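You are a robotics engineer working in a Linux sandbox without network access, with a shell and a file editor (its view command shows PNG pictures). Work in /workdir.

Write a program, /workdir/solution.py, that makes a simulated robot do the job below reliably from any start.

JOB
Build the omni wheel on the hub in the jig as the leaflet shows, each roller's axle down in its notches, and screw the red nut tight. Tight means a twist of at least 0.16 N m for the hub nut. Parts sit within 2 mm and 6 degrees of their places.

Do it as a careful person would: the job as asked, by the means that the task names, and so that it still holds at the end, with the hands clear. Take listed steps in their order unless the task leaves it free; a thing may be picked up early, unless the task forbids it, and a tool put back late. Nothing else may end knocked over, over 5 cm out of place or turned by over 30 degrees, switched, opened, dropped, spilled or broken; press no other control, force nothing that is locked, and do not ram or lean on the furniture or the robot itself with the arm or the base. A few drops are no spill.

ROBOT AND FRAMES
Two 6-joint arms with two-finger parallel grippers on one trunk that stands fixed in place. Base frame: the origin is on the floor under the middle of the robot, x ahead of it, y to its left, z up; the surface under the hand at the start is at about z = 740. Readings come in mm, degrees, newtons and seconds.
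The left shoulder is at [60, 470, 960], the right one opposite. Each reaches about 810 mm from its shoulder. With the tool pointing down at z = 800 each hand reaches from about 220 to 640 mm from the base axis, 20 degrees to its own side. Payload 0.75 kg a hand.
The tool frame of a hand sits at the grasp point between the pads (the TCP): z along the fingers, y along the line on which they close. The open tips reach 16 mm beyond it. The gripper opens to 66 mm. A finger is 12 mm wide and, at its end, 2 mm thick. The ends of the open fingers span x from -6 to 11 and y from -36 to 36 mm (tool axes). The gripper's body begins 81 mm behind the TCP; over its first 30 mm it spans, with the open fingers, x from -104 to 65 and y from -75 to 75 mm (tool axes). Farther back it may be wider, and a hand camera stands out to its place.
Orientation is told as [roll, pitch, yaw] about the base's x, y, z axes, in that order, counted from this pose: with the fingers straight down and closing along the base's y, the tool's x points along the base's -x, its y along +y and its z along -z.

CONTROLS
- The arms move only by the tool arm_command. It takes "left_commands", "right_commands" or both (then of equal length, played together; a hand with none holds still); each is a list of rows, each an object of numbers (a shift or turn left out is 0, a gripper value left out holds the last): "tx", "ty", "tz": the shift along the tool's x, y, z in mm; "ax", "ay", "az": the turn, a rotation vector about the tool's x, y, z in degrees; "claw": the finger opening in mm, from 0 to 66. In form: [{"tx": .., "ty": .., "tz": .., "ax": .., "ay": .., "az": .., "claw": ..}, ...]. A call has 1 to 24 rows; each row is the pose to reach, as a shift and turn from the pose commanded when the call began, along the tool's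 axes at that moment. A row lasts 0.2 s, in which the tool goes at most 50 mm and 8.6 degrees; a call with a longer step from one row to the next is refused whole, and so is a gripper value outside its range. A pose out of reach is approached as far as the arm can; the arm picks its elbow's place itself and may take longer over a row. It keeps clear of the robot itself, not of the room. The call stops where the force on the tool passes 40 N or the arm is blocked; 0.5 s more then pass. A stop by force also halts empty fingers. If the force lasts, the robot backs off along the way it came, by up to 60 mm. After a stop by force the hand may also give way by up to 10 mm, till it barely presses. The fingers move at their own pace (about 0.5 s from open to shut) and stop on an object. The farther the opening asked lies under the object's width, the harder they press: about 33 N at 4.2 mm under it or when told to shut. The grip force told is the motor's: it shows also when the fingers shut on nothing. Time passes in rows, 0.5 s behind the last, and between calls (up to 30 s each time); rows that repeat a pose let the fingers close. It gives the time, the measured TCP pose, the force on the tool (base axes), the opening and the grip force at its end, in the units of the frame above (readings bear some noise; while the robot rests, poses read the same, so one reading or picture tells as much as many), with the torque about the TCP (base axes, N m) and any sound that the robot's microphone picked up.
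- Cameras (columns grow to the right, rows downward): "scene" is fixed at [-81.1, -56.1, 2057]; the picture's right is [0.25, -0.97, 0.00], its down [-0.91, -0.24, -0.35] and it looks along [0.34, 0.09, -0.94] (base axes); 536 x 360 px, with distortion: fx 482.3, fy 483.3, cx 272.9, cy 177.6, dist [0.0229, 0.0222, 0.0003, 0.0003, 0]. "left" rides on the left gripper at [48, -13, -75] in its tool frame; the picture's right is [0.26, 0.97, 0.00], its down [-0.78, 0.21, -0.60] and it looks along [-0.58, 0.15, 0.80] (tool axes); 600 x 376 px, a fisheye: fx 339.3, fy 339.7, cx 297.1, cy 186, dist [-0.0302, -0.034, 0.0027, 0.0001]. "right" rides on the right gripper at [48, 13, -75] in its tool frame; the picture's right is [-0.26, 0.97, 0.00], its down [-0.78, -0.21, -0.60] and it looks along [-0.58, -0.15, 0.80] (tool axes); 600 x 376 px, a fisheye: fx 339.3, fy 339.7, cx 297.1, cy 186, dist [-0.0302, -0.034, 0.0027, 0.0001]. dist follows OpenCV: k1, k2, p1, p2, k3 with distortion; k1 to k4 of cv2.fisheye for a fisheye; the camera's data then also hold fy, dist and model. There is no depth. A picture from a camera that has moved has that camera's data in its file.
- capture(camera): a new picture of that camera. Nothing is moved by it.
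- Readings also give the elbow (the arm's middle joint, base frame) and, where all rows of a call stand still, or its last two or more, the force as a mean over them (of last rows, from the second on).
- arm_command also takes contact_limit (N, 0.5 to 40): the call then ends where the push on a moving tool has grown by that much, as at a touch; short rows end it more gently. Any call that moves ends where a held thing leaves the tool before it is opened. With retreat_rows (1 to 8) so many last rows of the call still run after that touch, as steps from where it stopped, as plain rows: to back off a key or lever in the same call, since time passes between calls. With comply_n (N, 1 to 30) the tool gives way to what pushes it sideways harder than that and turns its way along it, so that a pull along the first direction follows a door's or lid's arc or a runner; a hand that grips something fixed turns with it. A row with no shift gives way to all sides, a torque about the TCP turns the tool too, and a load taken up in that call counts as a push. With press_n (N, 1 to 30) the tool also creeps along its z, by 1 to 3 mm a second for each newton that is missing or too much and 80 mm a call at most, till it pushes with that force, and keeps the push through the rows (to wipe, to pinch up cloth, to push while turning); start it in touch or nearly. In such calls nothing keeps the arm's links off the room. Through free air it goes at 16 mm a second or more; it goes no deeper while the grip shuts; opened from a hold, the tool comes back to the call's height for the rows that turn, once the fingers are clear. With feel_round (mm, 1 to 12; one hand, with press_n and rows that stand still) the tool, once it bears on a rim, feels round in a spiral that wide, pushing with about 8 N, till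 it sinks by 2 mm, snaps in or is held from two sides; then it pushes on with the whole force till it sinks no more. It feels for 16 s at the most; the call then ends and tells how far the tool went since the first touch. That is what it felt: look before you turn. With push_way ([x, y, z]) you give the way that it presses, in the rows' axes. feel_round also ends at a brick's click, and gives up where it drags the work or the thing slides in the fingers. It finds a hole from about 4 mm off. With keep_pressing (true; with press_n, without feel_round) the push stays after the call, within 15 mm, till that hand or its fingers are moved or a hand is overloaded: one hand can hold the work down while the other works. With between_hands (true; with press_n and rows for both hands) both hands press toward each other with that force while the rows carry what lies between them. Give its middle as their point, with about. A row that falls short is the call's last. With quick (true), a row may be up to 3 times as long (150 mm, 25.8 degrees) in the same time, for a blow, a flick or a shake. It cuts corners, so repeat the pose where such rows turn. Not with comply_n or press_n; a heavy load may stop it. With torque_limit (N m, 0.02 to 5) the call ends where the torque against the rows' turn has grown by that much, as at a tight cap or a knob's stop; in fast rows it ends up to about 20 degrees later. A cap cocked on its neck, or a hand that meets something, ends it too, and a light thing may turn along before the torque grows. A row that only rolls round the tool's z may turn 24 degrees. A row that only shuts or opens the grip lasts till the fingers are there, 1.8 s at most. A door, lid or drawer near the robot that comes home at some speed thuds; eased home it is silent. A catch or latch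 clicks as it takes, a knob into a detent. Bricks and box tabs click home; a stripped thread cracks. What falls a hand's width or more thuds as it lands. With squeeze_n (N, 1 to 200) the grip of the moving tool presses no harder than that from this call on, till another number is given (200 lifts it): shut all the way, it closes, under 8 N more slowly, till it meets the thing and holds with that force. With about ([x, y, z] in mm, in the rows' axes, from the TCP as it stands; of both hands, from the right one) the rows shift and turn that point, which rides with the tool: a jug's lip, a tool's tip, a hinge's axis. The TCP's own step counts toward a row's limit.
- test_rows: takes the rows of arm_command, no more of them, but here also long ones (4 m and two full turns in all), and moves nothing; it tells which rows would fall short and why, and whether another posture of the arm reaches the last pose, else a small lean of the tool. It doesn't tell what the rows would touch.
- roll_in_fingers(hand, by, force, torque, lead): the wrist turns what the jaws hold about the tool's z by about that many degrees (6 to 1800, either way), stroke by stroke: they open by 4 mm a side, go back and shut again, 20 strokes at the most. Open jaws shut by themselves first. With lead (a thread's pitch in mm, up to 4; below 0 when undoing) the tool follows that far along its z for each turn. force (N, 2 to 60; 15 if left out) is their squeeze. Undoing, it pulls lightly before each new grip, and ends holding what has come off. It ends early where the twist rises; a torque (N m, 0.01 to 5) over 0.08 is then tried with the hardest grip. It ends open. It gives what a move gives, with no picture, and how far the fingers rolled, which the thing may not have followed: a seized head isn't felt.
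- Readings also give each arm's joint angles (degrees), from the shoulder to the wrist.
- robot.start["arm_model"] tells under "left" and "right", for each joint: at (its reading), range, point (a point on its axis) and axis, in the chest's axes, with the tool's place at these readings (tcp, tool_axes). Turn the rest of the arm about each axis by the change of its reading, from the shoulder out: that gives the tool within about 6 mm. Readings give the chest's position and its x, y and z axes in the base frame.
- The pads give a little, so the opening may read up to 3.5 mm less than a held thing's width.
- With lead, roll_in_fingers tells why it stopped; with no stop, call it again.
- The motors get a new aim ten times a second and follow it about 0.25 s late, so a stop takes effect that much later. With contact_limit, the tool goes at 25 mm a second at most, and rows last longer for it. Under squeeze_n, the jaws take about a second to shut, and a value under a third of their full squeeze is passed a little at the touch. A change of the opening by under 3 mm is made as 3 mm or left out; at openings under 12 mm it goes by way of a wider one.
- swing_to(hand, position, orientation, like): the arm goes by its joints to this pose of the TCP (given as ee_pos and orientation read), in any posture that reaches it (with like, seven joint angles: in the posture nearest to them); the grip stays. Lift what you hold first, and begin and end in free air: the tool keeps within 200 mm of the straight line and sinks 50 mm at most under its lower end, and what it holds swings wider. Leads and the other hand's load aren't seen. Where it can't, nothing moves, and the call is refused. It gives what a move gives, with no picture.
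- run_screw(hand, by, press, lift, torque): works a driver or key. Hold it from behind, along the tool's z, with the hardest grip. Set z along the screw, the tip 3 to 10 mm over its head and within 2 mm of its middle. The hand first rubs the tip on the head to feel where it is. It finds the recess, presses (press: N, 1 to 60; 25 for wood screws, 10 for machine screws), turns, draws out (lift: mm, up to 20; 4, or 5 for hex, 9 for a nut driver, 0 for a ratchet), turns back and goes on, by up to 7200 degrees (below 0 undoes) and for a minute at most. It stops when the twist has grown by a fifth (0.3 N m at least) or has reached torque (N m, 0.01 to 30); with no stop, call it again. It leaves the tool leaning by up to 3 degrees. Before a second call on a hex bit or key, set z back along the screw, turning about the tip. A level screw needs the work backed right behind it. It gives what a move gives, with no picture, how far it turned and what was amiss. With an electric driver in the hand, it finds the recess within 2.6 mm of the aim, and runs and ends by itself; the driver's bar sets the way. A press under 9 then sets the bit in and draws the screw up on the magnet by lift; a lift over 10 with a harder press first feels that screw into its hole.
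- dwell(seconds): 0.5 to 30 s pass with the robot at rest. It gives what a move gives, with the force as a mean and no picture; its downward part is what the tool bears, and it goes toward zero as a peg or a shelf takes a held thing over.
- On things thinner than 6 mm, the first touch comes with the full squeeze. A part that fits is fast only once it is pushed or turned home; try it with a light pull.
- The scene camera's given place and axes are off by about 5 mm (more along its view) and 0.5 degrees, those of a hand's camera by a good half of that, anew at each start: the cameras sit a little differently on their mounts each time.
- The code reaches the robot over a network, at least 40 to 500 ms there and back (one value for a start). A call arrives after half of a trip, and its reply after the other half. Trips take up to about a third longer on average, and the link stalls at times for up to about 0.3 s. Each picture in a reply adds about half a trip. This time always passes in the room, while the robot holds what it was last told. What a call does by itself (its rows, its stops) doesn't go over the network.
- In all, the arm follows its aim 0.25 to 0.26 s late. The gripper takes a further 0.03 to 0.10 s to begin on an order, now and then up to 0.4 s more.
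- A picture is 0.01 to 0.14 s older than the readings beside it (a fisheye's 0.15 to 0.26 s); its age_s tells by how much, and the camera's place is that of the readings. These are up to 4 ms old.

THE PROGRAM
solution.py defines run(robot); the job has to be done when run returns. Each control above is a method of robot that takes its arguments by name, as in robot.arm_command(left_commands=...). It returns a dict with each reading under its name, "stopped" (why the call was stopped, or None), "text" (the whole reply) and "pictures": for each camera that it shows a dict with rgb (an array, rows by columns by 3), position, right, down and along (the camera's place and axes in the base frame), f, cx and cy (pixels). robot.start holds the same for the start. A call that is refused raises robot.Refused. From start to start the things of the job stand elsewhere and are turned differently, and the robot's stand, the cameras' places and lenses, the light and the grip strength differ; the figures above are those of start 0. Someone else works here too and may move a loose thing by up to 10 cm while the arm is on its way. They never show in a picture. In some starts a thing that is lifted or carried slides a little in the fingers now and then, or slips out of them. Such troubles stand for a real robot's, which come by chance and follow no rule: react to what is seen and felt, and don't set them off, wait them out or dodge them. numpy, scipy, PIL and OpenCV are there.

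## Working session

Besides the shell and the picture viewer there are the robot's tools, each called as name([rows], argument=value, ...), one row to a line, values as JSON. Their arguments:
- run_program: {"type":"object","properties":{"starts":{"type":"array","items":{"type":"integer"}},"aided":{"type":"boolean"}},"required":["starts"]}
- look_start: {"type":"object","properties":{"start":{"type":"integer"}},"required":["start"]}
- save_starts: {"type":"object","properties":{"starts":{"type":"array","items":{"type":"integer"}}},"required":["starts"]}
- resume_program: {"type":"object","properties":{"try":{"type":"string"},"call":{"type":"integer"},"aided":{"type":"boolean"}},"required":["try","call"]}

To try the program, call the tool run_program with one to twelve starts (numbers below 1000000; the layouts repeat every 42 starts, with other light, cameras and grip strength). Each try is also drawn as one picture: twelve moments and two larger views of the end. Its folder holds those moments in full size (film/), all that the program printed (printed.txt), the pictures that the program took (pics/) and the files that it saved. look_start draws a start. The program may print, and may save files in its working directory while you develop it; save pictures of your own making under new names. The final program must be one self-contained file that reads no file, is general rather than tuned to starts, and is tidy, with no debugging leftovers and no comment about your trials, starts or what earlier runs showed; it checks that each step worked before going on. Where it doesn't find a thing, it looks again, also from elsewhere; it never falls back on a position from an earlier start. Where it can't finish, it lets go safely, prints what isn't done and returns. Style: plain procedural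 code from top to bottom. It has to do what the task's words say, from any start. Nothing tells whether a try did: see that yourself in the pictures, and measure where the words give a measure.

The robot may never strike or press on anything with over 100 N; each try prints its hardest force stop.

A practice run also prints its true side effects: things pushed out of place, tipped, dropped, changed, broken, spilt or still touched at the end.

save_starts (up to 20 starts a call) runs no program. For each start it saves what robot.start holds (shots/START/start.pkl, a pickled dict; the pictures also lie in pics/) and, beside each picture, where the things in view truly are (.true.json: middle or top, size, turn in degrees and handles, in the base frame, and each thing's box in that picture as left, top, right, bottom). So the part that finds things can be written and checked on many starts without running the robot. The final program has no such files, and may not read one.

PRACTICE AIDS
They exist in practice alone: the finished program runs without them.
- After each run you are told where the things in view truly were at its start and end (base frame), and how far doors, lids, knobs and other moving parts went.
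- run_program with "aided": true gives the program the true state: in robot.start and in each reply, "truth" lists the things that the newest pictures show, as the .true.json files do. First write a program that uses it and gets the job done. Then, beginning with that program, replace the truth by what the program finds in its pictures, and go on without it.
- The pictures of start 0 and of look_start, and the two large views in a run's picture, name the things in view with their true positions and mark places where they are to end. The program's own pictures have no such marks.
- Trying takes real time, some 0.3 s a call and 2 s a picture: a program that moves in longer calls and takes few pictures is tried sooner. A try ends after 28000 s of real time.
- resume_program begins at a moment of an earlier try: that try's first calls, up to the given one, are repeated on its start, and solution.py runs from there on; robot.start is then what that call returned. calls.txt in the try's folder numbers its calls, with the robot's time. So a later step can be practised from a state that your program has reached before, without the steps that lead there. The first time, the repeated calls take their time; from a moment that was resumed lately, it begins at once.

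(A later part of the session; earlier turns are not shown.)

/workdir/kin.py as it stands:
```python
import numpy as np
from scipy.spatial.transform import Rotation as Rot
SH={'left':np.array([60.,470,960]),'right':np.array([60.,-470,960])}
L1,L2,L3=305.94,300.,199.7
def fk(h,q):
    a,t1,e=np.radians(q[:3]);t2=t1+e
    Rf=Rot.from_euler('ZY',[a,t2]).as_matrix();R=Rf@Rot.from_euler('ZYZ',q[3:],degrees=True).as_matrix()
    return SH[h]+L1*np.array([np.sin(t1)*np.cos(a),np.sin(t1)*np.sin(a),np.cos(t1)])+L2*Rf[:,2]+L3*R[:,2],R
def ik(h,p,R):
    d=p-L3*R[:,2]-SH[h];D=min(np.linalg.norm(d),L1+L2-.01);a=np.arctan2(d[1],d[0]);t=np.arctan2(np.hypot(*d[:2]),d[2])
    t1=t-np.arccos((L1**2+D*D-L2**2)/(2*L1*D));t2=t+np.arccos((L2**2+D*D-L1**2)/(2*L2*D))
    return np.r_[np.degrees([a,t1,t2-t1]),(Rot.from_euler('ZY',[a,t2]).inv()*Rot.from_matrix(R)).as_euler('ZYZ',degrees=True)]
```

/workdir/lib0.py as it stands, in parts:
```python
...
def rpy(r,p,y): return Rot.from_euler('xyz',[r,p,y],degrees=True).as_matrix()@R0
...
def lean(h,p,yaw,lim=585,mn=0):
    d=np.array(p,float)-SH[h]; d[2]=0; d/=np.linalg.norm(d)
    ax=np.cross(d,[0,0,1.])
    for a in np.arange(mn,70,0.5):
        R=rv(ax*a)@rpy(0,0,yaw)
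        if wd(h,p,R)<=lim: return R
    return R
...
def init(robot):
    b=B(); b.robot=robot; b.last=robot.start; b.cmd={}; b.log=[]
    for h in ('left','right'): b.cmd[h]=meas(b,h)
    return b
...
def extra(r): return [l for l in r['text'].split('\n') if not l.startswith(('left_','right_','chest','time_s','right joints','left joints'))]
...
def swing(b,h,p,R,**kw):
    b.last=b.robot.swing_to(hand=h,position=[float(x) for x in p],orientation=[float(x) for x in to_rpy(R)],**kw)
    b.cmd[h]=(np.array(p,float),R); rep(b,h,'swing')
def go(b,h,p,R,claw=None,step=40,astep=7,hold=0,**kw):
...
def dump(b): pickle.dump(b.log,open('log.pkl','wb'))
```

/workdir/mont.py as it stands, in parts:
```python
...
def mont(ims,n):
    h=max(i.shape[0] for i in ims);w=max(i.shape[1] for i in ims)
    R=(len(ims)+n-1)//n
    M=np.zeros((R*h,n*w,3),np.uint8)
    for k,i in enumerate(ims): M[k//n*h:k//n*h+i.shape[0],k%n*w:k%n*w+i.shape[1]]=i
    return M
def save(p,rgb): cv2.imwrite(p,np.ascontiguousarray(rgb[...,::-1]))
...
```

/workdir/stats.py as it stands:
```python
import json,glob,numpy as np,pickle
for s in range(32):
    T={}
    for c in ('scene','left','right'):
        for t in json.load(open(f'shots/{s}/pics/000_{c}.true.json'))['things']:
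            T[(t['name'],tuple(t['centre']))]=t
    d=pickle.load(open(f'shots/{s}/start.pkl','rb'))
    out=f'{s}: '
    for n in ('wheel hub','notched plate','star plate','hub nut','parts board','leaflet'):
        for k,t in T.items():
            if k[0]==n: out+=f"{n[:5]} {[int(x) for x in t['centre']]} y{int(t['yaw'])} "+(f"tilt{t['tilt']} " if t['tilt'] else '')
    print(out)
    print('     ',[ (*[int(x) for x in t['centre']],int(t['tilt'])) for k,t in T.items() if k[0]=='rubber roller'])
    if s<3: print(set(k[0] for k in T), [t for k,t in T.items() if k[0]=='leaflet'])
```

```bash
cd /workdir && cat vis0.py && cat e6.py && cat mont.py
```

```text
import numpy as np, cv2, pickle
from scipy.spatial.transform import Rotation as Rot
from scipy.ndimage import map_coordinates
from scipy.optimize import least_squares
from mont import mont,save
def rv(v): return Rot.from_rotvec(v,degrees=True).as_matrix()
def rz(a): return rv([0,0,a])
def T(R=np.eye(3),p=(0,0,0)):
    M=np.eye(4);M[:3,:3]=R;M[:3,3]=p;return M
def ap(M,P): return P@M[:3,:3].T+M[:3,3]
def dT(x): return T(rv(x[3:6]),x[:3])
inv=np.linalg.inv
def campose(p):
    R=np.c_[p['right'],p['down'],p['along']];u,_,v=np.linalg.svd(R);return T(u@v,p['position'])
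def proj(p,X):
    k=p['dist'];r=np.hypot(X[...,0],X[...,1])+1e-9
    if p['model']=='fisheye':
        t=np.arctan2(r,X[...,2]);t2=t*t
        s=t*(1+t2*(k[0]+t2*(k[1]+t2*(k[2]+t2*k[3]))))/r
        return np.stack([p['cx']+p['f']*s*X[...,0],p['cy']+p['fy']*s*X[...,1]],-1)
    x=X[...,0]/X[...,2];y=X[...,1]/X[...,2];r2=x*x+y*y;s=1+r2*(k[0]+r2*(k[1]+r2*k[4]))
    return np.stack([p['cx']+p['f']*(x*s+2*k[2]*x*y+k[3]*(r2+2*x*x)),p['cy']+p['fy']*(y*s+k[2]*(r2+2*y*y)+2*k[3]*x*y)],-1)
def unproj(p,uv):
    uv=np.asarray(uv,float);k=p['dist'];x=(uv[...,0]-p['cx'])/p['f'];y=(uv[...,1]-p['cy'])/p['fy'];d=np.hypot(x,y)+1e-9
    t=d.copy()
    if p['model']=='fisheye':
        for _ in range(12): t2=t*t;t=np.minimum(d/(1+t2*(k[0]+t2*(k[1]+t2*(k[2]+t2*k[3])))),1.4)
    else:
        for _ in range(12): t2=t*t;t=d/(1+t2*(k[0]+t2*(k[1]+t2*k[4])))
        t=np.arctan(t)
    return np.stack([np.sin(t)*x/d,np.sin(t)*y/d,np.cos(t)],-1)
def prism(poly,z0,z1):
    poly=np.array(poly,float);e=np.roll(poly,-1,0)-poly;n=np.c_[e[:,1],-e[:,0]];n/=np.linalg.norm(n,axis=1)[:,None]
    if (n[0]@(poly.mean(0)-poly[0]))>0:n=-n
    return np.vstack([np.c_[n,0*n[:,0],(n*poly).sum(1)],[0,0,1,z1],[0,0,-1,-z0]])
def hidden(P,eye,solids,m=0.15):
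    h=np.zeros(len(P),bool);D=eye-P
    for S in solids:
        a=S[:,3]-m-P@S[:,:3].T;b=D@S[:,:3].T
        t=a/np.where(abs(b)<1e-9,1e-9,b)
        lo=np.where(b<0,t,0).max(1).clip(0);hi=np.where(b>=0,t,1).min(1).clip(None,1)
        h|=lo<hi
    return h
def ngon(r,n=32,a0=0): a=np.radians(a0)+np.arange(n)*2*np.pi/n;return np.c_[r*np.cos(a),r*np.sin(a)]
def at(poly,z): return np.c_[np.array(poly,float),np.full(len(poly),z)]
def loop(P,closed=True): return [(P[i],P[(i+1)%len(P)]) for i in range(len(P)-(0 if closed else 1))]
c8,s8=np.cos(np.pi/8),np.sin(np.pi/8);t8=s8/c8
MIR=np.array([[np.cos(np.pi/4),np.sin(np.pi/4)],[np.sin(np.pi/4),-np.cos(np.pi/4)]])
def sym(pts): pts=np.array(pts,float);return np.vstack([pts,(pts@MIR)[::-1]])
def rot2(P,a): return np.array(P)@rz(a)[:2,:2].T
def sample(segs,counts=None,step=2.):
    A=np.array([s[0] for s in segs]);B=np.array([s[1] for s in segs]);L=np.linalg.norm(B-A,axis=1)
    if counts is None: counts=np.maximum(1,np.round(L/step)).astype(int)
    i=np.repeat(np.arange(len(A)),counts);f=np.concatenate([(np.arange(c)+.5)/c for c in counts])
    return A[i]+f[:,None]*(B-A)[i],((B-A)/(L[:,None]+1e-9))[i],counts
def blue(q):
    S=[];V=[]
    for k in range(8):
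        r=lambda P:rot2(P,45*k)
        inn=sym([(q['r0'],q['w']),(q['xi'],q['w']),(q['xi'],q['xi']*t8)]);inn=np.delete(inn,3,0)
        out=sym([(q['xo'],q['xo']*t8),(q['xo'],q['w']),(q['xe'],q['w']),(q['Rm']*c8,q['Rm']*s8)]);out=np.delete(out,[4,7],0)
        S+=loop(at(r(inn),q['H']))+loop(at(r(out),q['H']))
        S+=loop(at(r([(q['a'],q['w']),(q['xe'],q['w']),out[3],out[4],np.array([q['a'],q['w']])@MIR]),0),False)
        for v in (out[2],out[4]): S+=[(at(r([v]),0)[0],at(r([v]),q['H'])[0])]
        for v in (inn[0],inn[4]): S+=[(at(r([v]),q['tb'])[0],at(r([v]),q['H'])[0])]
        for z in (0,q['tb']): S+=loop(at(r([(q['a'],-q['w']),(q['a'],q['w'])]),z),False)
        st=sym([(q['xs0'],q['ys']),(q['xs1'],q['ys']),(q['xs1'],q['xs1']*t8)]);st=np.delete(st,3,0)
        S+=loop(at(r(st),q['H']),False)
        for sg in (1,-1): S+=loop(at(r([(q['xs0'],sg*q['w']),(q['xs1'],sg*q['w'])]),q['zn']),False)
        V+=[prism(r(inn),0,q['H']),prism(r(out[[0,1,2,3]]),0,q['H']),prism(r(out[[0,3,4,5]]),0,q['H']),prism(r(st),0,q['H']),prism(r([inn[0],out[2],out[3],out[4],inn[4]]),0,q['zn'])]
    S+=loop(at(ngon(q['rb']),q['hb']))+loop(at(ngon(q['hw']*2**.5,4,45),q['hb']))+loop(at(ngon(q['hw']*2**.5,4,45),0))
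    S+=loop(at(ngon(q['rb']),q['tb']))
    V+=[prism(ngon(q['a']/c8,8,22.5),0,q['tb']),prism(ngon(q['rb']),0,q['hb'])]
    return S,V
def yellow(q):
    S=[];V=[]
    for k in range(8):
        r=lambda P:rot2(P,45*k)
        o=sym([(q['a'],q['w']),(q['xe'],q['w']),(q['Rm']*c8,q['Rm']*s8)]);o=np.delete(o,3,0)
        for z in (0,q['tb']): S+=loop(at(r(np.vstack([[q['a'],-q['w']],o])),z),False)
        V+=[prism(r(o),0,q['tb'])]
    S+=loop(at(ngon(q['rb']),q['hb']))+loop(at(ngon(q['hw']*2**.5,4,45),q['hb']))+loop(at(ngon(q['rb']),q['tb']))
    V+=[prism(ngon(q['a']/c8,8,22.5),0,q['tb']),prism(ngon(q['rb']),0,q['hb'])]
    return S,V
def feat(rgb,s=0.7): return cv2.GaussianBlur(np.sqrt(rgb.astype(np.float32)+8),(0,0),s)
def search(F,uv,n,rng,mask=None):
    s=np.arange(-rng-1,rng+1.01,.5);X=uv[:,None]+s[None,:,None]*n[:,None];tt=np.c_[-n[:,1],n[:,0]]
    G=0
    for o in (-1,0,1):
        Y=(X+o*tt[:,None]).astype(np.float32);G=G+cv2.remap(F,Y[...,0],Y[...,1],cv2.INTER_LINEAR,borderMode=cv2.BORDER_REPLICATE)/3
    g=np.linalg.norm(G[:,2:]-G[:,:-2],axis=2);s=s[1:-1]
    pk=np.zeros_like(g);pk[:,1:-1]=np.where((g[:,1:-1]>=g[:,2:])&(g[:,1:-1]>=g[:,:-2]),g[:,1:-1],0)
    j=(np.minimum(pk,1.)**.5*np.exp(-.5*(s/rng)**2)).argmax(1).clip(1,len(s)-2);i=np.arange(len(j))
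    d=s[j]+.25*(g[i,j-1]-g[i,j+1])/np.minimum(g[i,j-1]-2*g[i,j]+g[i,j+1],-1e-6)
    return d.clip(-rng,rng),pk[i,j]
def match(p,F,M,P,Tn,V,rng,mask,thr=.2):
    uv=proj(p,ap(M,P));t=proj(p,ap(M,P+.1*Tn))-uv;t/=np.linalg.norm(t,axis=1)[:,None]+1e-9;n=np.c_[t[:,1],-t[:,0]]
    ok=(uv[:,0]>3)&(uv[:,1]>3)&(uv[:,0]<F.shape[1]-4)&(uv[:,1]<F.shape[0]-4)&(ap(M,P)[:,2]>5)
    ok[ok]=~mask[uv[ok,1].astype(int),uv[ok,0].astype(int)]
    ok[ok]=~hidden(P[ok],inv(M)[:3,3],V)
    i=np.flatnonzero(ok);d,g=search(F,uv[i],n[i],rng);k=g>thr
    return i[k],(uv[i]+d[:,None]*n[i])[k],n[i][k],i
def fitpose(p,M,P,Tn,V,mask,rngs=(14,10,6,4,3,2,2)):
    F=feat(p['rgb'])
    for rng in rngs:
        i,y,n,_=match(p,F,M,P,Tn,V,rng,mask)
        r=least_squares(lambda x:((proj(p,ap(M@dT(x),P[i]))-y)*n).sum(1),np.zeros(6),loss='cauchy',f_scale=rng/4,max_nfev=15)
        M=M@dT(r.x)
    return M,np.median(abs(r.fun)),len(i)
def draw(p,M,P,V,f=2,im=None,col=(255,0,0)):
    if im is None: im=cv2.resize(((p['rgb']/255.)**.7*255).astype(np.uint8),None,fx=f,fy=f,interpolation=cv2.INTER_CUBIC)
    uv=proj(p,ap(M,P[~hidden(P,inv(M)[:3,3],V)]))
    for u in uv: cv2.circle(im,tuple(np.round(((u+.5)*f-.5)*8).astype(int)),6,col,-1,cv2.LINE_AA,3)
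    return im
def fmask(cam):
    m=np.zeros((376,600),np.uint8)
    cv2.fillPoly(m,[np.array([(185,145),(200,172),(172,376),(0,376),(0,250),(55,248)]),np.array([(392,96),(470,110),(600,140),(600,376),(485,376),(392,130)])],1)
    return (m if cam=='right' else m[:,::-1])>0
def calib(fn,q,free,views,rngs=(4,3,2,2,1.5,1.5),step=1.5,thr=.2):
    cnt=sample(fn(q)[0],step=step)[2];Fs=[feat(v['p']['rgb']) for v in views]
    for rng in rngs:
        S,V=fn(q);P,Tn,_=sample(S,cnt)
        C=[match(v['p'],F,v['M'],P,Tn,V,rng,v['mask'],thr) for v,F in zip(views,Fs)]
        J=[]
        for k in free:
            J.append((sample(fn({**q,k:q[k]+.01})[0],cnt)[0]-P)/.01)
        J=np.array(J);nf=len(free)
        def res(x):
            Q=P+np.tensordot(x[:nf],J,1)
            return np.concatenate([((proj(v['p'],ap(v['M']@dT(x[nf+6*j:nf+6*j+6]),Q[c[0]]))-c[1])*c[2]).sum(1) for j,(v,c) in enumerate(zip(views,C))]+[x[:nf]*.1])
        r=least_squares(res,np.zeros(nf+6*len(views)),loss='cauchy',f_scale=rng/4,max_nfev=12)
        for k,d in zip(free,r.x): q[k]=round(float(q[k]+d),2)
        for j,v in enumerate(views): v['M']=v['M']@dT(r.x[nf+6*j:nf+6*j+6])
    print(q,np.median(abs(r.fun)),len(r.fun))
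    return q
def colour_init(p,M,V0,S,mask,kind):
    # coarse search: silhouettes of colour
    from scipy.optimize import minimize
    f=p['rgb'].astype(np.float32);s=f.sum(2)+20
    c=(f[...,2]-f[...,0])/s>.12 if kind=='b' else (f[...,0]+f[...,1]-2*f[...,2])/s>.45
    def cost(x):
        m=np.zeros(c.shape,np.uint8);Mx=M@dT(x)
        for Q in V0: cv2.fillConvexPoly(m,cv2.convexHull((proj(p,ap(Mx,Q))*8).astype(np.int32)),1,shift=3)
        m=(m>0)&~mask
        return -((m&c).sum()-(m&~c).sum())
    best=min((minimize(cost,[0,0,0,0,0,a],method='Nelder-Mead',options=dict(initial_simplex=np.vstack([np.zeros(6),np.diag([6,6,6,3,3,5])])+[0,0,0,0,0,a],maxfev=500)) for a in (0,5)),key=lambda r:r.fun)
    return M@dT(best.x)
def hulls(q,H):
    o=sym([(q['a'],q['w']),(q['xe'],q['w']),(q['Rm']*c8,q['Rm']*s8)])
    f=lambda P,z:np.vstack([at(P,0),at(P,z)])
    return [f(rot2(o,45*k),H) for k in range(8)]+[f(ngon(q['a']/c8,8,22.5),q['tb']),f(ngon(q['rb'],12),q['hb'])]
def err(p,M,W):
    Ct=W@inv(M);Cr=campose(p);tcp=np.array([48,13,-75.])
    return np.round(Ct[:3,3]-Cr[:3,3],1),np.round(Rot.from_matrix(Ct[:3,:3]@Cr[:3,:3].T).as_rotvec(degrees=True),1)
def orient(rgb,s):
    F=feat(rgb,.8);gx=cv2.Sobel(F,cv2.CV_32F,1,0)/8;gy=cv2.Sobel(F,cv2.CV_32F,0,1)/8
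    a=(gx*gx-gy*gy).sum(2);b=(2*gx*gy).sum(2);m=(gx*gx+gy*gy).sum(2);k=1/(m+.15**2)
    return cv2.GaussianBlur(a*k,(0,0),s),cv2.GaussianBlur(b*k,(0,0),s)
def grid(p,M,P,Tn,V,mask,r=12,d=1.5,zs=(-8,-4,0,4,8),yaws=(-6,-3,0,3,6)):
    C2,S2=orient(p['rgb'],2);C2[mask]=0;S2[mask]=0;k=~hidden(P,inv(M)[:3,3],V);P=P[k];Tn=Tn[k];best=(-1e9,)
    G=np.stack(np.meshgrid(np.arange(-r,r+.1,d),np.arange(-r,r+.1,d),zs),-1).reshape(-1,3)
    for y in yaws:
        My=M@T(rz(y));X=ap(My,P);t=proj(p,ap(My,P+.1*Tn))-proj(p,X);a=2*np.arctan2(t[:,0],-t[:,1])
        uv=proj(p,X[None]+(G@My[:3,:3].T)[:,None]).round().astype(int);u=uv[...,0].clip(0,599);w=uv[...,1].clip(0,375)
        sc=((C2[w,u]*np.cos(a)+S2[w,u]*np.sin(a))*(u==uv[...,0])*(w==uv[...,1])).mean(1);j=sc.argmax()
        if sc[j]>best[0]:best=(sc[j],My@T(p=G[j]))
    return best[1],best[0]
def rect(a,b): return np.array([(a,b),(-a,b),(-a,-b),(a,-b)],float)
def hub(q):
    S=loop(at(rect(q['lx'],q['ly']),q['t']))+loop(at(rect(q['lx'],q['ly']),0))
    for c in rect(q['bx'],q['by']): S+=loop(at(ngon(q['br'],12)+c,q['bz']))
    S+=loop(at(rect(q['k'],q['k']),q['kz']))+loop(at(rect(q['k'],q['k']),q['t']))+[(np.r_[c,q['t']],np.r_[c,q['kz']]) for c in rect(q['k'],q['k'])]
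    S+=loop(at(ngon(q['fr']),q['fz']))
    S+=loop(at(rect(q['s'],q['s']),q['fz']))+loop(at(rect(q['s'],q['s']),q['sz']))+[(np.r_[c,q['fz']],np.r_[c,q['sz']]) for c in rect(q['s'],q['s'])]
    S+=loop(at(rect(q['s2'],q['s2']),q['sz2']))+loop(at(ngon(q['r'],16),q['top']))
    V=[prism(rect(q['lx'],q['ly']),0,q['t']),prism(rect(q['k'],q['k']),0,q['kz']),prism(ngon(q['fr']),q['kz'],q['fz']),prism(rect(q['s'],q['s']),0,q['sz']),prism(rect(q['s2'],q['s2']),0,q['sz2']),prism(ngon(q['r']+.5,16),0,q['top']-1)]
    return S,V
def truecam(p,r,h,w,dp,off):
    import lib0
    Tr=T(lib0.rpy(*r[h+'_orientation']),r[h+'_ee_pos']);X=inv(Tr)@campose(p);X[:3,3]+=off
    return T(rv(w)@Tr[:3,:3],Tr[:3,3]+dp)@X
from vis0 import *
import lib0
np.set_printoptions(suppress=True,linewidth=200)
def fing(q,w):
    S=[]
    for s in (1,-1):
        y=s*(w/2+q['y0']);A=np.array([q['xa'],y,q['z']]);B=np.array([q['xb'],y,q['z']]);C=A+[0,s*q['t'],0]
        S+=[(A+.1*(B-A),A+.9*(B-A)),(B+np.array([-q['sb'],s*q['yb'],-1])*1.5,B+np.array([-q['sb'],s*q['yb'],-1])*45),(C+np.array([q['sa'],s*q['so'],-1])*2,C+np.array([q['sa'],s*q['so'],-1])*28),(A+np.array([q['sa'],s*q['yb'],-1])*10,A+np.array([q['sa'],s*q['yb'],-1])*30)]
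    return S
cnt=np.array([10,25,20,10]*2)
views=[];Xs=[]
for s in range(32):
    d=pickle.load(open(f'shots/{s}/start.pkl','rb'))
    for h in ('left','right'):
        p=d['pictures'][h];X=inv(T(lib0.rpy(*d[h+'_orientation']),d[h+'_ee_pos']))@campose(p);Xs.append(X[:3].ravel())
        views.append(dict(p=p,w=d[h+'_gripper_width'],k=(s,h),X=X))
Xs=np.array(Xs);print(Xs[::2].mean(0).round(4),Xs[::2].std(0).round(3),Xs[1::2].mean(0).round(4),sep='\n')
for s in (0,24):
    for l in pickle.load(open(f'runs/007_start{s}/log.pkl','rb')):
        h=l['cam']
        if l['tag']=='finger' and l['last'][h+'_gripper_width']>20: views.append(dict(p=l['r']['pictures'][h],w=l['last'][h+'_gripper_width'],k=(s,h),X=[v['X'] for v in views if v['k']==(s,h)][0]))
keys=sorted(set(v['k'] for v in views));off={k:np.zeros(6) for k in keys}
q=dict(xa=5,xb=-5,z=16,y0=0,t=.8,sa=.28,sb=.1,so=.25,yb=0)
# initial offsets from the tips of the dark mask
for v in views[:64]:
    p=v['p'];g=cv2.GaussianBlur(p['rgb'].astype(np.float32).sum(2),(0,0),1)
    P,Tn,_=sample(fing(q,v['w']),cnt);sel=np.r_[0:25,35:55,65:90,100:120];P=P[sel];Tn=Tn[sel]
    gx=cv2.Sobel(np.log(g+30),cv2.CV_32F,1,0);gy=cv2.Sobel(np.log(g+30),cv2.CV_32F,0,1);m=np.hypot(gx,gy)+1e-6;c=np.minimum(m,1.)/m**2
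    C2=cv2.GaussianBlur((gx*gx-gy*gy)*c,(0,0),2);S2=cv2.GaussianBlur(2*gx*gy*c,(0,0),2)
    G=np.stack(np.meshgrid(*[np.arange(-7,7.1,1)]*3),-1).reshape(-1,3);M=inv(v['X'])
    t=proj(p,ap(M,P+.1*Tn))-proj(p,ap(M,P));a=2*np.arctan2(t[:,0],-t[:,1])
    uv=proj(p,ap(M,P[None]-G[:,None])).round().astype(int);u=uv[...,0].clip(0,599);w=uv[...,1].clip(0,375)
    off[v['k']][:3]=G[(C2[w,u]*np.cos(a)+S2[w,u]*np.sin(a)).sum(1).argmax()]
def cam(v,o): X=v['X'].copy();X[:3,3]+=o[:3];X[:3,:3]=rv(o[3:])@X[:3,:3];return X
free=['xa','xb','z','y0','t','sa','sb','so','yb']
from scipy.sparse import lil_matrix
for rng in (8,5,3,2,2):
    C=[]
    for v in views:
        P,Tn,_=sample(fing(q,v['w']),cnt);C.append(match(v['p'],feat(v['p']['rgb']),inv(cam(v,off[v['k']])),P,Tn,[],rng,np.zeros((376,600),bool)))
    nf=len(free)
    def res(x):
        qq={**q,**dict(zip(free,x))};o=x[nf:].reshape(-1,6);R=[]
        for v,c in zip(views,C):
            P=sample(fing(qq,v['w']),cnt)[0];R.append(((proj(v['p'],ap(inv(cam(v,o[keys.index(v['k'])])),P[c[0]]))-c[1])*c[2]).sum(1))
        return np.concatenate(R+[(o/[3,3,3,.3,.3,.3]).ravel()*.3])
    x0=np.r_[[q[k] for k in free],np.ravel([off[k] for k in keys])];n=len(res(x0));Sp=lil_matrix((n,len(x0)));i=0
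    for v,c in zip(views,C): j=nf+6*keys.index(v['k']);Sp[i:i+len(c[0]),:nf]=1;Sp[i:i+len(c[0]),j:j+6]=1;i+=len(c[0])
    for j in range(len(x0)-nf):Sp[i+j,nf+j]=1
    r=least_squares(res,x0,jac_sparsity=Sp,loss='soft_l1',f_scale=rng/6,max_nfev=25,x_scale='jac')
    q.update(zip(free,r.x[:nf].round(3).tolist()));off=dict(zip(keys,r.x[nf:].reshape(-1,6)));print(q,np.median(abs(r.fun)))
O=np.array([off[k] for k in keys]);print(O[::2].mean(0).round(2),O[1::2].mean(0).round(2),O.std(0).round(2),abs(O).max(0).round(1));print([(k,off[k].round(2)) for k in keys if k[0] in (0,24)])
save('v/a.png',mont([draw(v['p'],inv(cam(v,off[v['k']])),sample(fing(q,v['w']),cnt)[0],[],1.5)[80:450,150:750] for v in (views[0],views[7],views[20],views[67],views[71],views[-1])],3))
import pickle,sys,numpy as np,cv2
def mont(ims,n):
    h=max(i.shape[0] for i in ims);w=max(i.shape[1] for i in ims)
    R=(len(ims)+n-1)//n
    M=np.zeros((R*h,n*w,3),np.uint8)
    for k,i in enumerate(ims): M[k//n*h:k//n*h+i.shape[0],k%n*w:k%n*w+i.shape[1]]=i
    return M
def save(p,rgb): cv2.imwrite(p,np.ascontiguousarray(rgb[...,::-1]))
if __name__=='__main__':
    for name,rg in (('a',range(0,9)),('b',range(9,18))):
        ims=[]
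        for s in rg:
            d=pickle.load(open(f'shots/{s}/start.pkl','rb'))
            im=d['pictures']['scene']['rgb'].copy();cv2.putText(im,str(s),(5,20),0,0.7,(255,0,0),2);ims.append(im)
            p=d['pictures']['scene'];print(s,p['position'],p['along'],p['f'],im.shape,d['pictures']['left']['rgb'].shape,d['pictures']['left']['f'],d['chest position'])
        save(f'v/m{name}.png',mont(ims,3))
```

View /workdir/start0/pics/000_scene.png

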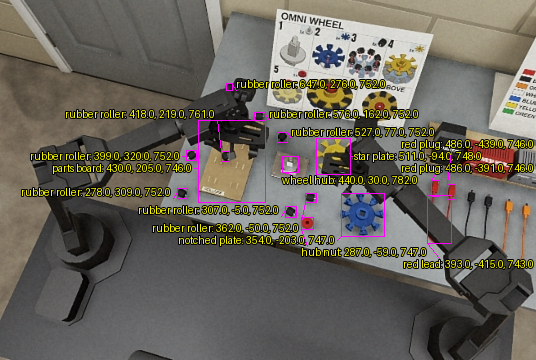

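```bash
cd /workdir && python stats.py | cut -c1-260; cat body.py; ls runs v; python - <<'E'
import pickle
from mont import *
L=pickle.load(open('runs/006_start0/log.pkl','rb'))
save('v/a.png',mont([L[i]['r']['pictures'][L[i]['cam']]['rgb'] for i in (1,5,8,10,12,15)],2))
E
```

```text
0: wheel [440, 30, 782] y-90 notch [354, -203, 747] y-7 star  [511, -94, 748] y75 hub n [287, -59, 747] y-79 parts [430, 205, 746] y-90 
      [(399, 320, 752, 0), (576, 162, 752, 56), (362, -50, 752, 0), (278, 309, 752, 0), (307, -5, 752, 0), (418, 219, 761, 0), (527, 77, 752, 0), (647, 276, 752, 0)]
{'red lead', 'notched plate', 'red plug', 'hub nut', 'wheel hub', 'rubber roller', 'star plate', 'parts board'} []
1: wheel [490, -20, 782] y-90 notch [520, -298, 747] y67 star  [545, -137, 748] y-95 hub n [382, -245, 747] y71 parts [480, 155, 746] y-90 leafl [778, -135, 873] y-88 
      [(389, 49, 752, 0), (661, 235, 752, 0), (412, 179, 761, 0), (399, -34, 752, 0), (312, 94, 752, 0), (460, 263, 752, 0), (402, 267, 752, 0), (537, 65, 752, 0)]
{'red lead', 'notched plate', 'red plug', 'hub nut', 'wheel hub', 'leaflet', 'rubber roller', 'star plate', 'parts board'} [{'name': 'leaflet', 'centre': [778.0, -135.0, 873.0], 'size': [420.0, 193.0, 265.0], 'yaw': -88.0, 'tilt': 0, 'foot_top_z': [740.0, 1005
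2: wheel [440, -70, 782] y-90 notch [381, -249, 747] y-7 star  [529, -341, 748] y81 hub n [578, -200, 747] y79 parts [430, 105, 746] y-90 
      [(356, -72, 752, 0), (584, 38, 752, 0), (388, 206, 752, 0), (657, 196, 752, 0), (562, -85, 752, 0), (499, -106, 752, 0), (489, -165, 752, 0), (313, 94, 761, 0)]
{'red lead', 'notched plate', 'red plug', 'hub nut', 'wheel hub', 'black plug', 'rubber roller', 'star plate', 'parts board'} []
3: wheel [490, 30, 782] y-90 notch [537, -219, 747] y-158 star  [353, -3, 748] y-3 hub n [458, 315, 747] y135 parts [492, 201, 746] y-91 
      [(524, 98, 752, 0), (317, 151, 752, 0), (614, 66, 752, 0), (494, 221, 761, 0), (355, 90, 752, 0), (632, 303, 752, 0), (504, -115, 752, 34), (388, 223, 761, 0)]
4: wheel [440, -170, 782] y-90 notch [325, -338, 747] y-77 star  [480, -360, 748] y0 hub n [340, -94, 747] y-124 parts [409, 24, 746] y-90 leafl [732, -117, 873] y-82 
      [(417, -17, 761, 0), (339, -211, 752, 0), (565, -257, 752, 0), (281, -138, 752, 0), (565, -139, 752, 0), (482, 134, 752, 0), (386, 132, 752, 0), (579, -10, 752, 0)]
5: wheel [490, -20, 782] y-90 notch [395, -292, 747] y60 star  [572, -269, 748] y-179 hub n [305, -131, 747] y-70 parts [494, 128, 746] y-81 
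      [(534, -129, 752, 0), (412, -146, 752, 0), (564, 99, 761, 0), (411, -45, 752, 0), (383, 264, 752, 0), (323, 144, 752, 0), (505, 73, 761, 0), (686, 262, 752, 0)]
6: wheel [490, 130, 782] y-90 notch [398, -59, 747] y-168 star  [570, -114, 748] y-9 hub n [333, 136, 747] y23 parts [474, 283, 746] y-93 
      [(527, 191, 752, 99), (540, 393, 752, 0), (396, 70, 752, 0), (413, 175, 752, 0), (590, 120, 752, 0), (430, 407, 752, 0), (601, 35, 752, 0), (601, 296, 761, 0)]
7: wheel [490, 30, 782] y-90 notch [397, -198, 747] y0 star  [554, -240, 748] y30 hub n [361, 57, 747] y-21 parts [480, 205, 746] y-90 
      [(649, 222, 752, 0), (287, 82, 752, 0), (518, 192, 761, 16), (625, 68, 752, 0), (650, 309, 752, 0), (520, 318, 752, 0), (371, 192, 761, 0), (457, 108, 752, 0)]
8: wheel [390, 80, 782] y-90 notch [287, -245, 747] y32 star  [489, -96, 748] y-155 hub n [467, 109, 747] y-173 parts [364, 239, 746] y-88 leafl [689, 152, 873] y-88 
      [(366, 195, 761, 56), (530, 160, 752, 0), (461, 244, 761, 11), (362, 364, 752, 0), (297, 102, 752, 0), (209, 95, 752, 0), (543, 218, 752, 0), (448, 361, 752, 0)]
9: wheel [490, -20, 782] y-90 notch [376, -243, 747] y-118 star  [549, -228, 748] y18 hub n [399, -5, 747] y151 parts [515, 144, 746] y-91 
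      [(378, -89, 752, 0), (636, 30, 752, 34), (466, 68, 752, 145), (422, 267, 752, 0), (445, -128, 752, 0), (621, 3, 752, 11), (641, 267, 752, 0), (335, 131, 752, 0)]
10: wheel [490, 130, 782] y-90 notch [503, -152, 747] y147 star  [357, 114, 748] y3 hub n [578, 172, 747] y-141 parts [512, 313, 746] y-92 
      [(533, 419, 752, 0), (615, 417, 752, 0), (481, 14, 752, 0), (458, 422, 752, 0), (468, 370, 761, 0), (361, 354, 752, 79), (442, 214, 752, 0), (570, 115, 752, 0)]
11: wheel [490, 30, 782] y-90 notch [401, -140, 747] y124 star  [568, -123, 748] y-84 hub n [376, 47, 747] y-83 parts [480, 205, 746] y-90 
      [(322, 307, 752, 0), (608, 88, 752, 0), (362, -6, 752, 0), (389, 318, 752, 0), (482, 103, 752, 0), (615, -11, 752, 0), (500, 217, 761, 0), (604, 148, 761, 0)]
12: wheel [490, 80, 782] y-90 notch [364, -190, 747] y15 star  [557, -166, 748] y-6 hub n [468, -48, 747] y128 parts [480, 255, 746] y-90 
      [(525, 177, 753, 43), (598, 136, 752, 0), (312, 275, 752, 0), (427, 360, 752, 0), (649, 195, 752, 169), (365, 61, 752, 0), (534, 352, 752, 0), (400, -25, 752, 0)]
13: wheel [540, 80, 782] y-90 notch [439, -192, 747] y169 star  [599, -180, 748] y177 hub n [419, 365, 747] y-169 parts [530, 255, 746] y-90 
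      [(501, 359, 752, 0), (581, -10, 752, 0), (632, 174, 752, 0), (351, 303, 752, 0), (426, 9, 752, 0), (446, 126, 752, 0), (571, 222, 761, 32), (644, 54, 752, 0)]
14: wheel [490, -220, 782] y-90 notch [366, -240, 747] y-166 star  [531, -473, 748] y-15 hub n [450, 57, 747] y-177 parts [480, -45, 746] y-90 leafl [736, -136, 873] y-87 
      [(375, -150, 752, 169), (408, -419, 752, 0), (580, -238, 752, 0), (486, -366, 752, 0), (558, 57, 752, 169), (538, -141, 752, 169), (294, 53, 752, 0), (315, -52, 752, 0)]
15: wheel [490, 80, 782] y-90 notch [398, -192, 747] y-70 star  [552, -75, 748] y90 hub n [345, 105, 747] y-11 parts [480, 255, 746] y-90 leafl [791, 148, 873] y-98 
      [(311, 41, 752, 0), (562, 151, 752, 169), (495, 244, 761, 0), (506, 362, 752, 0), (408, 102, 752, 0), (425, 376, 752, 0), (632, 214, 752, 0), (388, 30, 752, 0)]
16: wheel [490, -70, 782] y-90 notch [378, -273, 747] y-40 star  [581, -194, 748] y-81 hub n [447, 210, 747] y-77 parts [480, 105, 746] y-90 
      [(315, -2, 752, 0), (609, -4, 752, 0), (609, -76, 752, 0), (515, 45, 761, 0), (540, 211, 752, 0), (313, -64, 752, 0), (381, -13, 752, 0), (597, 214, 752, 0)]
17: wheel [490, -20, 782] y-90 notch [385, -229, 747] y-22 star  [559, -179, 748] y54 hub n [312, 204, 747] y63 parts [490, 183, 746] y-101 
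      [(369, -59, 752, 0), (322, -94, 752, 0), (313, 147, 752, 0), (567, -5, 752, 0), (306, -14, 752, 0), (358, 12, 752, 0), (437, 57, 752, 0), (342, 199, 752, 112)]
18: wheel [390, 30, 782] y-90 notch [262, -247, 747] y108 star  [437, -224, 748] y27 hub n [344, -108, 747] y145 parts [380, 205, 746] y-90 leafl [685, 56, 873] y-99 
      [(427, 96, 752, 0), (469, -44, 752, 0), (406, -57, 752, 0), (271, 296, 752, 0), (297, 53, 752, 0), (303, 106, 752, 0), (330, 171, 761, 0), (521, 177, 755, 71)]
19: wheel [390, -20, 782] y-90 notch [318, -191, 747] y-96 star  [474, -242, 748] y-87 hub n [373, -335, 747] y-82 parts [337, 151, 746] y-93 
      [(390, 249, 752, 169), (510, -62, 752, 0), (300, 214, 761, 11), (342, 120, 761, 79), (317, -11, 752, 0), (514, 123, 752, 0), (449, 83, 761, 11), (515, 258, 752, 0)]
20: wheel [490, -20, 782] y-90 notch [471, -266, 747] y-13 star  [361, -72, 748] y-178 hub n [488, -131, 747] y-14 parts [480, 155, 746] y-90 
      [(312, 258, 752, 0), (510, 50, 752, 0), (681, 190, 752, 0), (574, -59, 752, 0), (572, -160, 752, 0), (555, 111, 761, 0), (354, 141, 761, 0), (553, 258, 752, 0)]
21: wheel [440, 30, 782] y-90 notch [340, -233, 747] y-52 star  [526, -231, 748] y-89 hub n [315, 41, 747] y20 parts [418, 216, 746] y-91 leafl [745, 16, 873] y-81 
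      [(414, 112, 752, 0), (579, 223, 752, 0), (574, 113, 752, 0), (254, 201, 752, 124), (321, 331, 752, 0), (531, -28, 752, 0), (452, 300, 752, 0), (511, 108, 752, 0)]
22: wheel [490, -70, 782] y-90 notch [378, -258, 747] y-130 star  [560, -224, 748] y-70 hub n [317, -25, 747] y-25 parts [480, 105, 746] y-90 
      [(310, 185, 752, 0), (617, 208, 752, 0), (586, -23, 752, 0), (429, 4, 752, 0), (389, -43, 752, 0), (630, -113, 752, 0), (602, 94, 761, 0), (328, -87, 752, 0)]
23: wheel [440, -70, 782] y-90 notch [328, -248, 747] y162 star  [510, -334, 748] y-19 hub n [267, -53, 747] y-107 parts [430, 105, 746] y-90 leafl [739, 1, 873] y-82 
      [(318, -116, 752, 0), (339, -62, 752, 0), (535, 225, 752, 0), (265, 40, 752, 0), (553, 0, 752, 0), (392, 230, 752, 0), (561, -147, 752, 0), (407, -6, 752, 124)]
24: wheel [440, 30, 782] y-90 notch [341, -190, 747] y-112 star  [515, -181, 748] y136 hub n [363, -47, 747] y88 parts [430, 205, 746] y-90 leafl [720, -42, 873] y-93 
      [(560, 73, 752, 0), (263, -63, 752, 0), (528, 302, 752, 0), (549, -60, 752, 0), (324, 64, 752, 0), (274, 84, 752, 0), (548, 16, 752, 0), (457, 102, 752, 0)]
25: wheel [440, -70, 782] y-90 notch [357, -240, 747] y-80 star  [510, -302, 748] y91 hub n [327, -106, 747] y-3 parts [429, 89, 746] y-88 leafl [739, -49, 873] y-81 
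      [(535, 14, 754, 29), (320, 33, 761, 0), (276, 229, 752, 0), (473, 218, 752, 0), (266, -41, 752, 0), (525, -105, 752, 0), (523, -44, 752, 0), (509, -173, 752, 0)]
26: wheel [490, -20, 782] y-90 notch [393, -334, 747] y146 star  [565, -216, 748] y-89 hub n [306, 107, 747] y105 parts [480, 155, 746] y-90 leafl [774, 55, 873] y-85 
      [(384, -43, 752, 0), (551, -114, 752, 0), (309, 179, 752, 0), (425, 268, 752, 0), (574, 286, 752, 0), (385, 146, 761, 11), (338, 43, 752, 0), (602, -1, 752, 0)]
27: wheel [540, 30, 782] y-90 notch [416, -123, 747] y-32 star  [632, -135, 748] y159 hub n [438, 41, 747] y-105 parts [543, 203, 746] y-90 
      [(390, 312, 752, 0), (567, 301, 752, 0), (538, 159, 761, 11), (662, 76, 752, 0), (359, 160, 752, 0), (727, 225, 752, 0), (576, 201, 761, 79), (386, 35, 752, 0)]
28: wheel [490, -20, 782] y-90 notch [405, -195, 747] y-90 star  [579, -158, 748] y26 hub n [315, -8, 747] y145 parts [480, 155, 746] y-90 
      [(446, -95, 752, 0), (328, -104, 752, 0), (535, 263, 752, 0), (591, 272, 752, 0), (548, 122, 761, 0), (399, 44, 752, 0), (469, 265, 752, 0), (401, 216, 761, 0)]
29: wheel [490, 80, 782] y-90 notch [375, -128, 747] y-159 star  [553, -125, 748] y-4 hub n [625, 95, 747] y164 parts [510, 219, 746] y-98 leafl [766, 67, 873] y-90 
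      [(372, 347, 752, 0), (295, 183, 752, 0), (450, 214, 761, 0), (517, -15, 752, 0), (539, 363, 752, 0), (313, 310, 752, 0), (618, 170, 761, 0)]
30: wheel [490, -20, 782] y-90 notch [382, -282, 747] y-105 star  [560, -283, 748] y55 hub n [334, -136, 747] y-16 parts [479, 177, 746] y-89 
      [(441, 97, 755, 96), (308, 204, 752, 0), (459, -158, 752, 0), (404, -117, 752, 56), (425, 72, 752, 11), (630, 62, 752, 0), (668, 250, 752, 0), (617, -41, 752, 0)]
31: wheel [440, 30, 782] y-90 notch [357, -169, 747] y85 star  [515, -255, 748] y80 hub n [538, 53, 747] y-98 parts [432, 201, 746] y-91 leafl [738, -69, 873] y-89 
      [(271, 255, 752, 0), (309, 313, 752, 0), (440, 222, 761, 0), (456, 139, 761, 0), (586, 185, 752, 0), (369, 306, 752, 0), (582, 305, 752, 0), (299, -28, 752, 0)]
def rows_q(b,h,Q):
    p0,Rc=b.cmd[h];rows=[]
    for q in Q:
        p,R=fk(h,q);rows.append(dict(zip(('tx','ty','tz','ax','ay','az'),map(float,np.r_[Rc.T@(p-p0),Rot.from_matrix(Rc.T@R).as_rotvec(degrees=True)]))))
    b.last=b.robot.arm_command(**{h+'_commands':rows});b.cmd[h]=(p,R)
    if extra(b.last): print(extra(b.last))
    return b.last
def run(robot):
    b=init(robot); b.quiet=1; out=[]
    swing(b,'left',[300,400,1000],rpy(0,0,0)); swing(b,'right',[300,-400,1000],rpy(0,0,0))
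    A=np.array([1,3.5,2.2,1.5,1.3,2])
    for h in ('right',):
        sg=1 if h=='left' else -1
        for p,yaw,mn in (([300,sg*300,880],0,0),([480,sg*30,880],-sg*90,15),([540,sg*0,890],0,20)):
            R=lean(h,p,yaw,mn=mn,lim=595 if p[0]>500 else 585);go(b,h,p,R);q=ik(h,np.array(p,float),R)
            for mode,s in [('loop',[1,1,1,1,1,1])]*3+[('loop',[-1,-1,-1,-1,-1,-1])]*2+[('loop',[1,1,-1,1,-1,1])]*2+[('slow',[1,1,1,1,1,1])]*2+[('dither',[1,1,1,1,1,1]),('dither',[-1,-1,-1,-1,-1,-1]),('dither',[1,1,-1,1,-1,1])]:
                s=np.array(s)
                f={'loop':[.5,1,1,.75,.5,.25,0,0],'slow':[.5,1,1,.75,.5,.4,.3,.25,.2,.15,.1,.05,0,0],'dither':np.repeat([.3,-.28,.25,-.22,.19,-.16,.13,-.1,.08,-.05,.03,0],2)}[mode]
                r=rows_q(b,h,[q-s*A*k for k in f]);rec=dict(h=h,q=q,mode=mode,s=s,r={k:v for k,v in r.items() if k.startswith(h)})
                rec['r2']={k:v for k,v in r.items() if k.startswith(h)};out.append(rec);pickle.dump(out,open('fr.pkl','wb'))
        go(b,h,[300,sg*400,1000],rpy(0,0,0))
    pickle.dump(out,open('fr.pkl','wb'))
runs:
002_start1
004_start0
005_start0
006_start0
007_start0
007_start24
008_start5
009_start5
009_start6
009_start7
009_start8
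010_start5

v:
a.png
b.png
c.png
ma.png
mb.png
```

View /workdir/v/a.png

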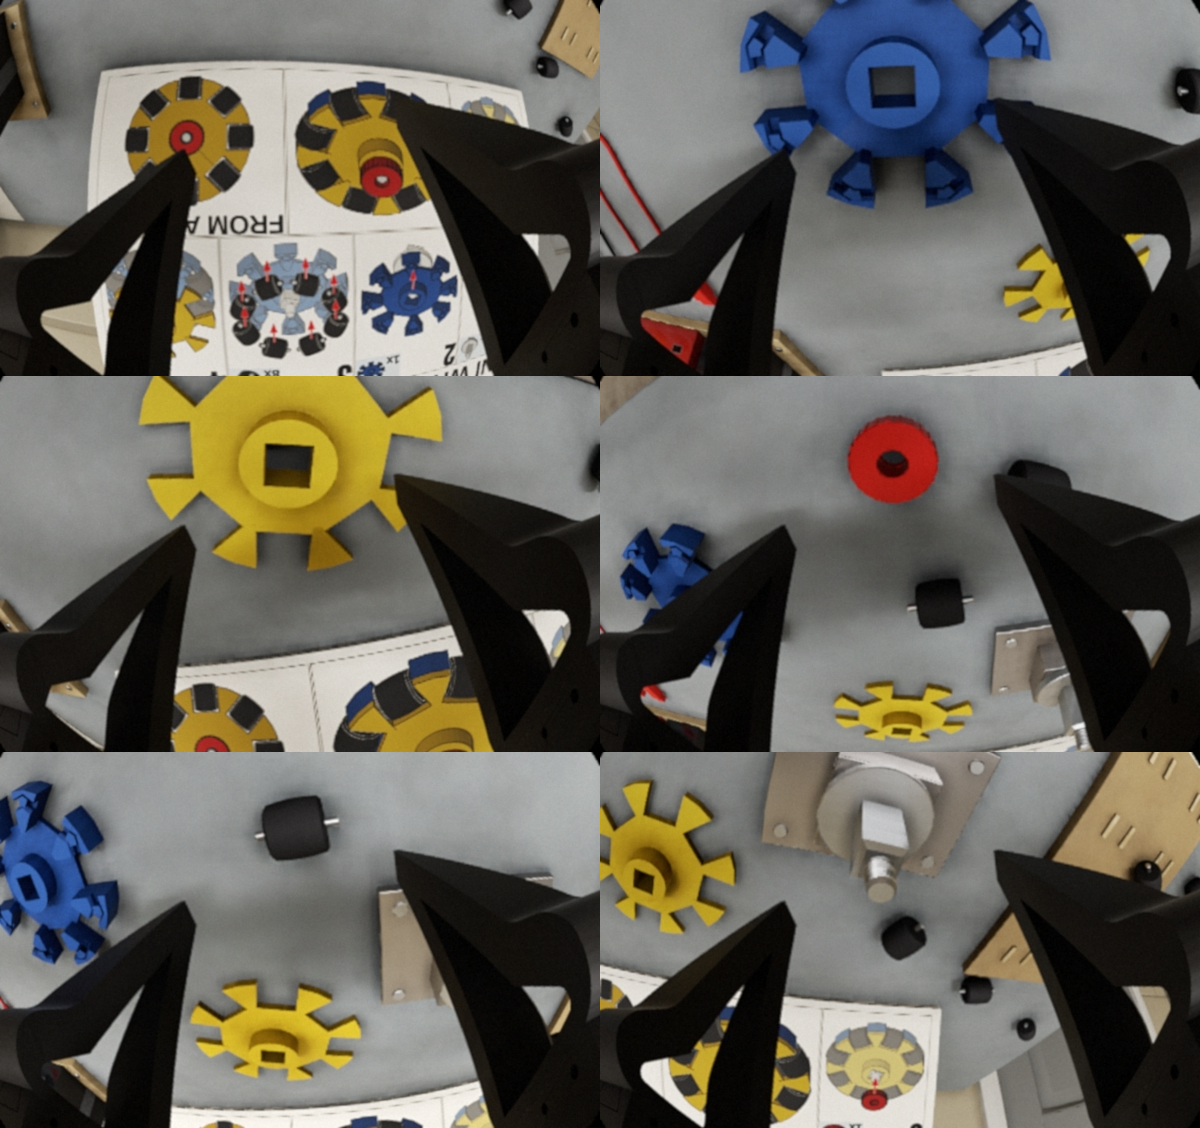

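```bash
cd /workdir && cat > body.py <<'E'
def rows_q(b,h,Q):
    p0,Rc=b.cmd[h];rows=[]
    for q in Q:
        p,R=fk(h,q);rows.append(dict(zip(('tx','ty','tz','ax','ay','az'),map(float,np.r_[Rc.T@(p-p0),Rot.from_matrix(Rc.T@R).as_rotvec(degrees=True)]))))
    b.last=b.robot.arm_command(**{h+'_commands':rows});b.cmd[h]=(p,R)
    if extra(b.last): print(extra(b.last))
    return b.last
def run(robot):
    b=init(robot); b.quiet=1; out=[]
    rng=np.random.default_rng(int(robot.start['pictures']['scene']['rgb'].sum()))
    try:
        swing(b,'left',[300,400,1000],rpy(0,0,0)); swing(b,'right',[300,-400,1000],rpy(0,0,0))
        for h in ('right','left'):
            sg=1 if h=='left' else -1
            for p,mn in (([340,sg*100,880],0),([480,sg*30,880],12),([540,-sg*10,885],25)):
                yaw=-sg*45+rng.uniform(-70,70)
                R=lean(h,p,yaw,mn=mn,lim=592);go(b,h,p,R);q=ik(h,np.array(p,float),R)
                A=np.array([.8,3,1.5,1.2,1.2,1.2])
                seq=[-A]+[A*.6]*2+[np.ones(6)*.12]*9+[np.zeros(6)]*2+[np.ones(6)*.4]*3+[-A*1.2]+[-np.ones(6)*.12]*9+[np.zeros(6)]*2+[-np.ones(6)*.4]*3
                s=rng.choice([-1,1],6);s[1]=1
                for k,d in enumerate(seq):
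                    q0=q;q=q+d*s;r=rows_q(b,h,[(q+q0)/2,q] if abs(d[1])>1 else [q])
                    out.append(dict(h=h,q=q,k=k,s=s,r={k:v for k,v in r.items() if k.startswith(h) or k=='time_s'}))
            q[1]-=8
            for e in (20,18,16,14,13,12,11,10,8):
                q[2]=e;p,R=fk(h,q);p0,Rc=b.cmd[h]
                r=robot.test_rows(**{h+'_commands':[dict(zip(('tx','ty','tz','ax','ay','az'),map(float,np.r_[Rc.T@(p-p0),Rot.from_matrix(Rc.T@R).as_rotvec(degrees=True)])))]})
                out.append(dict(e=e,t=r['text']))
            go(b,h,[300,sg*400,1000],rpy(0,0,0))
    finally: pickle.dump(out,open('fr.pkl','wb'))
E
cat lib0.py kin.py body.py > solution.py; pip list 2>/dev/null | head -30
```

```text
(no output)
```

run_program(starts=[27,13], aided=true)

```text
start 27: the program ran to its end; ended at 197 s after 220 calls; force stops 0; side effects: none; picture: runs/011_start27/film.png
truly, at the start (base frame, mm): notched plate middle [416.0, -123.0, 747.0], turned -32.0 degrees; star plate middle [632.0, -135.0, 748.0], turned 159.0 degrees; rubber roller middle [390.0, 312.0, 752.0], turned -100.0 degrees; rubber roller middle [567.0, 301.0, 752.0], turned 109.0 degrees; rubber roller middle [538.0, 159.0, 761.0], turned 4.0 degrees; rubber roller middle [662.0, 76.0, 752.0], turned -14.0 degrees; rubber roller middle [359.0, 160.0, 752.0], turned -18.0 degrees; rubber roller middle [727.0, 225.0, 752.0], turned 41.0 degrees; rubber roller middle [576.0, 201.0, 761.0], turned 116.0 degrees; rubber roller middle [386.0, 35.0, 752.0], turned 180.0 degrees; hub nut middle [438.0, 41.0, 747.0], turned -105.0 degrees; parts board middle [543.0, 203.0, 746.0], turned -90.0 degrees; wheel hub middle [540.0, 30.0, 782.0], turned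 -90.0 degrees
truly, at the end (base frame, mm): notched plate middle [416.0, -123.0, 747.0], turned -32.0 degrees; star plate middle [632.0, -135.0, 748.0], turned 159.0 degrees; rubber roller middle [390.0, 312.0, 752.0], turned -100.0 degrees; rubber roller middle [567.0, 301.0, 752.0], turned 109.0 degrees; rubber roller middle [538.0, 159.0, 761.0], turned 4.0 degrees; rubber roller middle [662.0, 76.0, 752.0], turned -14.0 degrees; rubber roller middle [359.0, 160.0, 752.0], turned -18.0 degrees; rubber roller middle [727.0, 225.0, 752.0], turned 41.0 degrees; rubber roller middle [576.0, 201.0, 761.0], turned 116.0 degrees; rubber roller middle [386.0, 35.0, 752.0], turned 180.0 degrees; hub nut middle [438.0, 41.0, 747.0], turned -105.0 degrees; red lead middle [493.0, -415.0, 743.0]; black lead middle [488.0, -520.0, 743.0]; red plug middle [586.0, -391.0, 746.0], turned -90.0 degrees; red plug middle [586.0, -439.0, 746.0], turned -90.0 degrees; black plug middle [587.0, -496.0, 746.0], turned -90.0 degrees

start 13: the program ran to its end; ended at 195 s after 220 calls; force stops 0; side effects: none; picture: runs/011_start13/film.png
truly, at the start (base frame, mm): notched plate middle [439.0, -192.0, 747.0], turned 169.0 degrees; star plate middle [599.0, -180.0, 748.0], turned 177.0 degrees; rubber roller middle [501.0, 359.0, 752.0], turned 164.0 degrees; rubber roller middle [581.0, -10.0, 752.0], turned -114.0 degrees; rubber roller middle [632.0, 174.0, 752.0], turned -171.0 degrees; rubber roller middle [351.0, 303.0, 752.0], turned 172.0 degrees; rubber roller middle [426.0, 9.0, 752.0], turned 116.0 degrees; rubber roller middle [446.0, 126.0, 752.0], turned 49.0 degrees; rubber roller middle [571.0, 222.0, 761.0], turned 93.0 degrees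; rubber roller middle [644.0, 54.0, 752.0], turned 166.0 degrees; hub nut middle [419.0, 365.0, 747.0], turned -169.0 degrees; wheel hub middle [540.0, 80.0, 782.0], turned -90.0 degrees; parts board middle [530.0, 255.0, 746.0], turned -90.0 degrees; red lead middle [493.0, -365.0, 743.0]
truly, at the end (base frame, mm): notched plate middle [439.0, -192.0, 747.0], turned 169.0 degrees; star plate middle [599.0, -180.0, 748.0], turned 177.0 degrees; rubber roller middle [501.0, 359.0, 752.0], turned 164.0 degrees; rubber roller middle [581.0, -10.0, 752.0], turned -114.0 degrees; rubber roller middle [632.0, 174.0, 752.0], turned -171.0 degrees; rubber roller middle [351.0, 303.0, 752.0], turned 172.0 degrees; rubber roller middle [426.0, 9.0, 752.0], turned 116.0 degrees; rubber roller middle [446.0, 126.0, 752.0], turned 49.0 degrees; rubber roller middle [571.0, 222.0, 761.0], turned 93.0 degrees; rubber roller middle [644.0, 54.0, 752.0], turned 166.0 degrees; hub nut middle [419.0, 365.0, 747.0], turned -169.0 degrees; red lead middle [493.0, -365.0, 743.0]; black lead middle [488.0, -470.0, 743.0]; parts board middle [530.0, 255.0, 746.0], turned -90.0 degrees; red plug middle [587.0, -389.0, 746.0], turned -90.0 degrees; black plug middle [587.0, -446.0, 746.0], turned -90.0 degrees
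```

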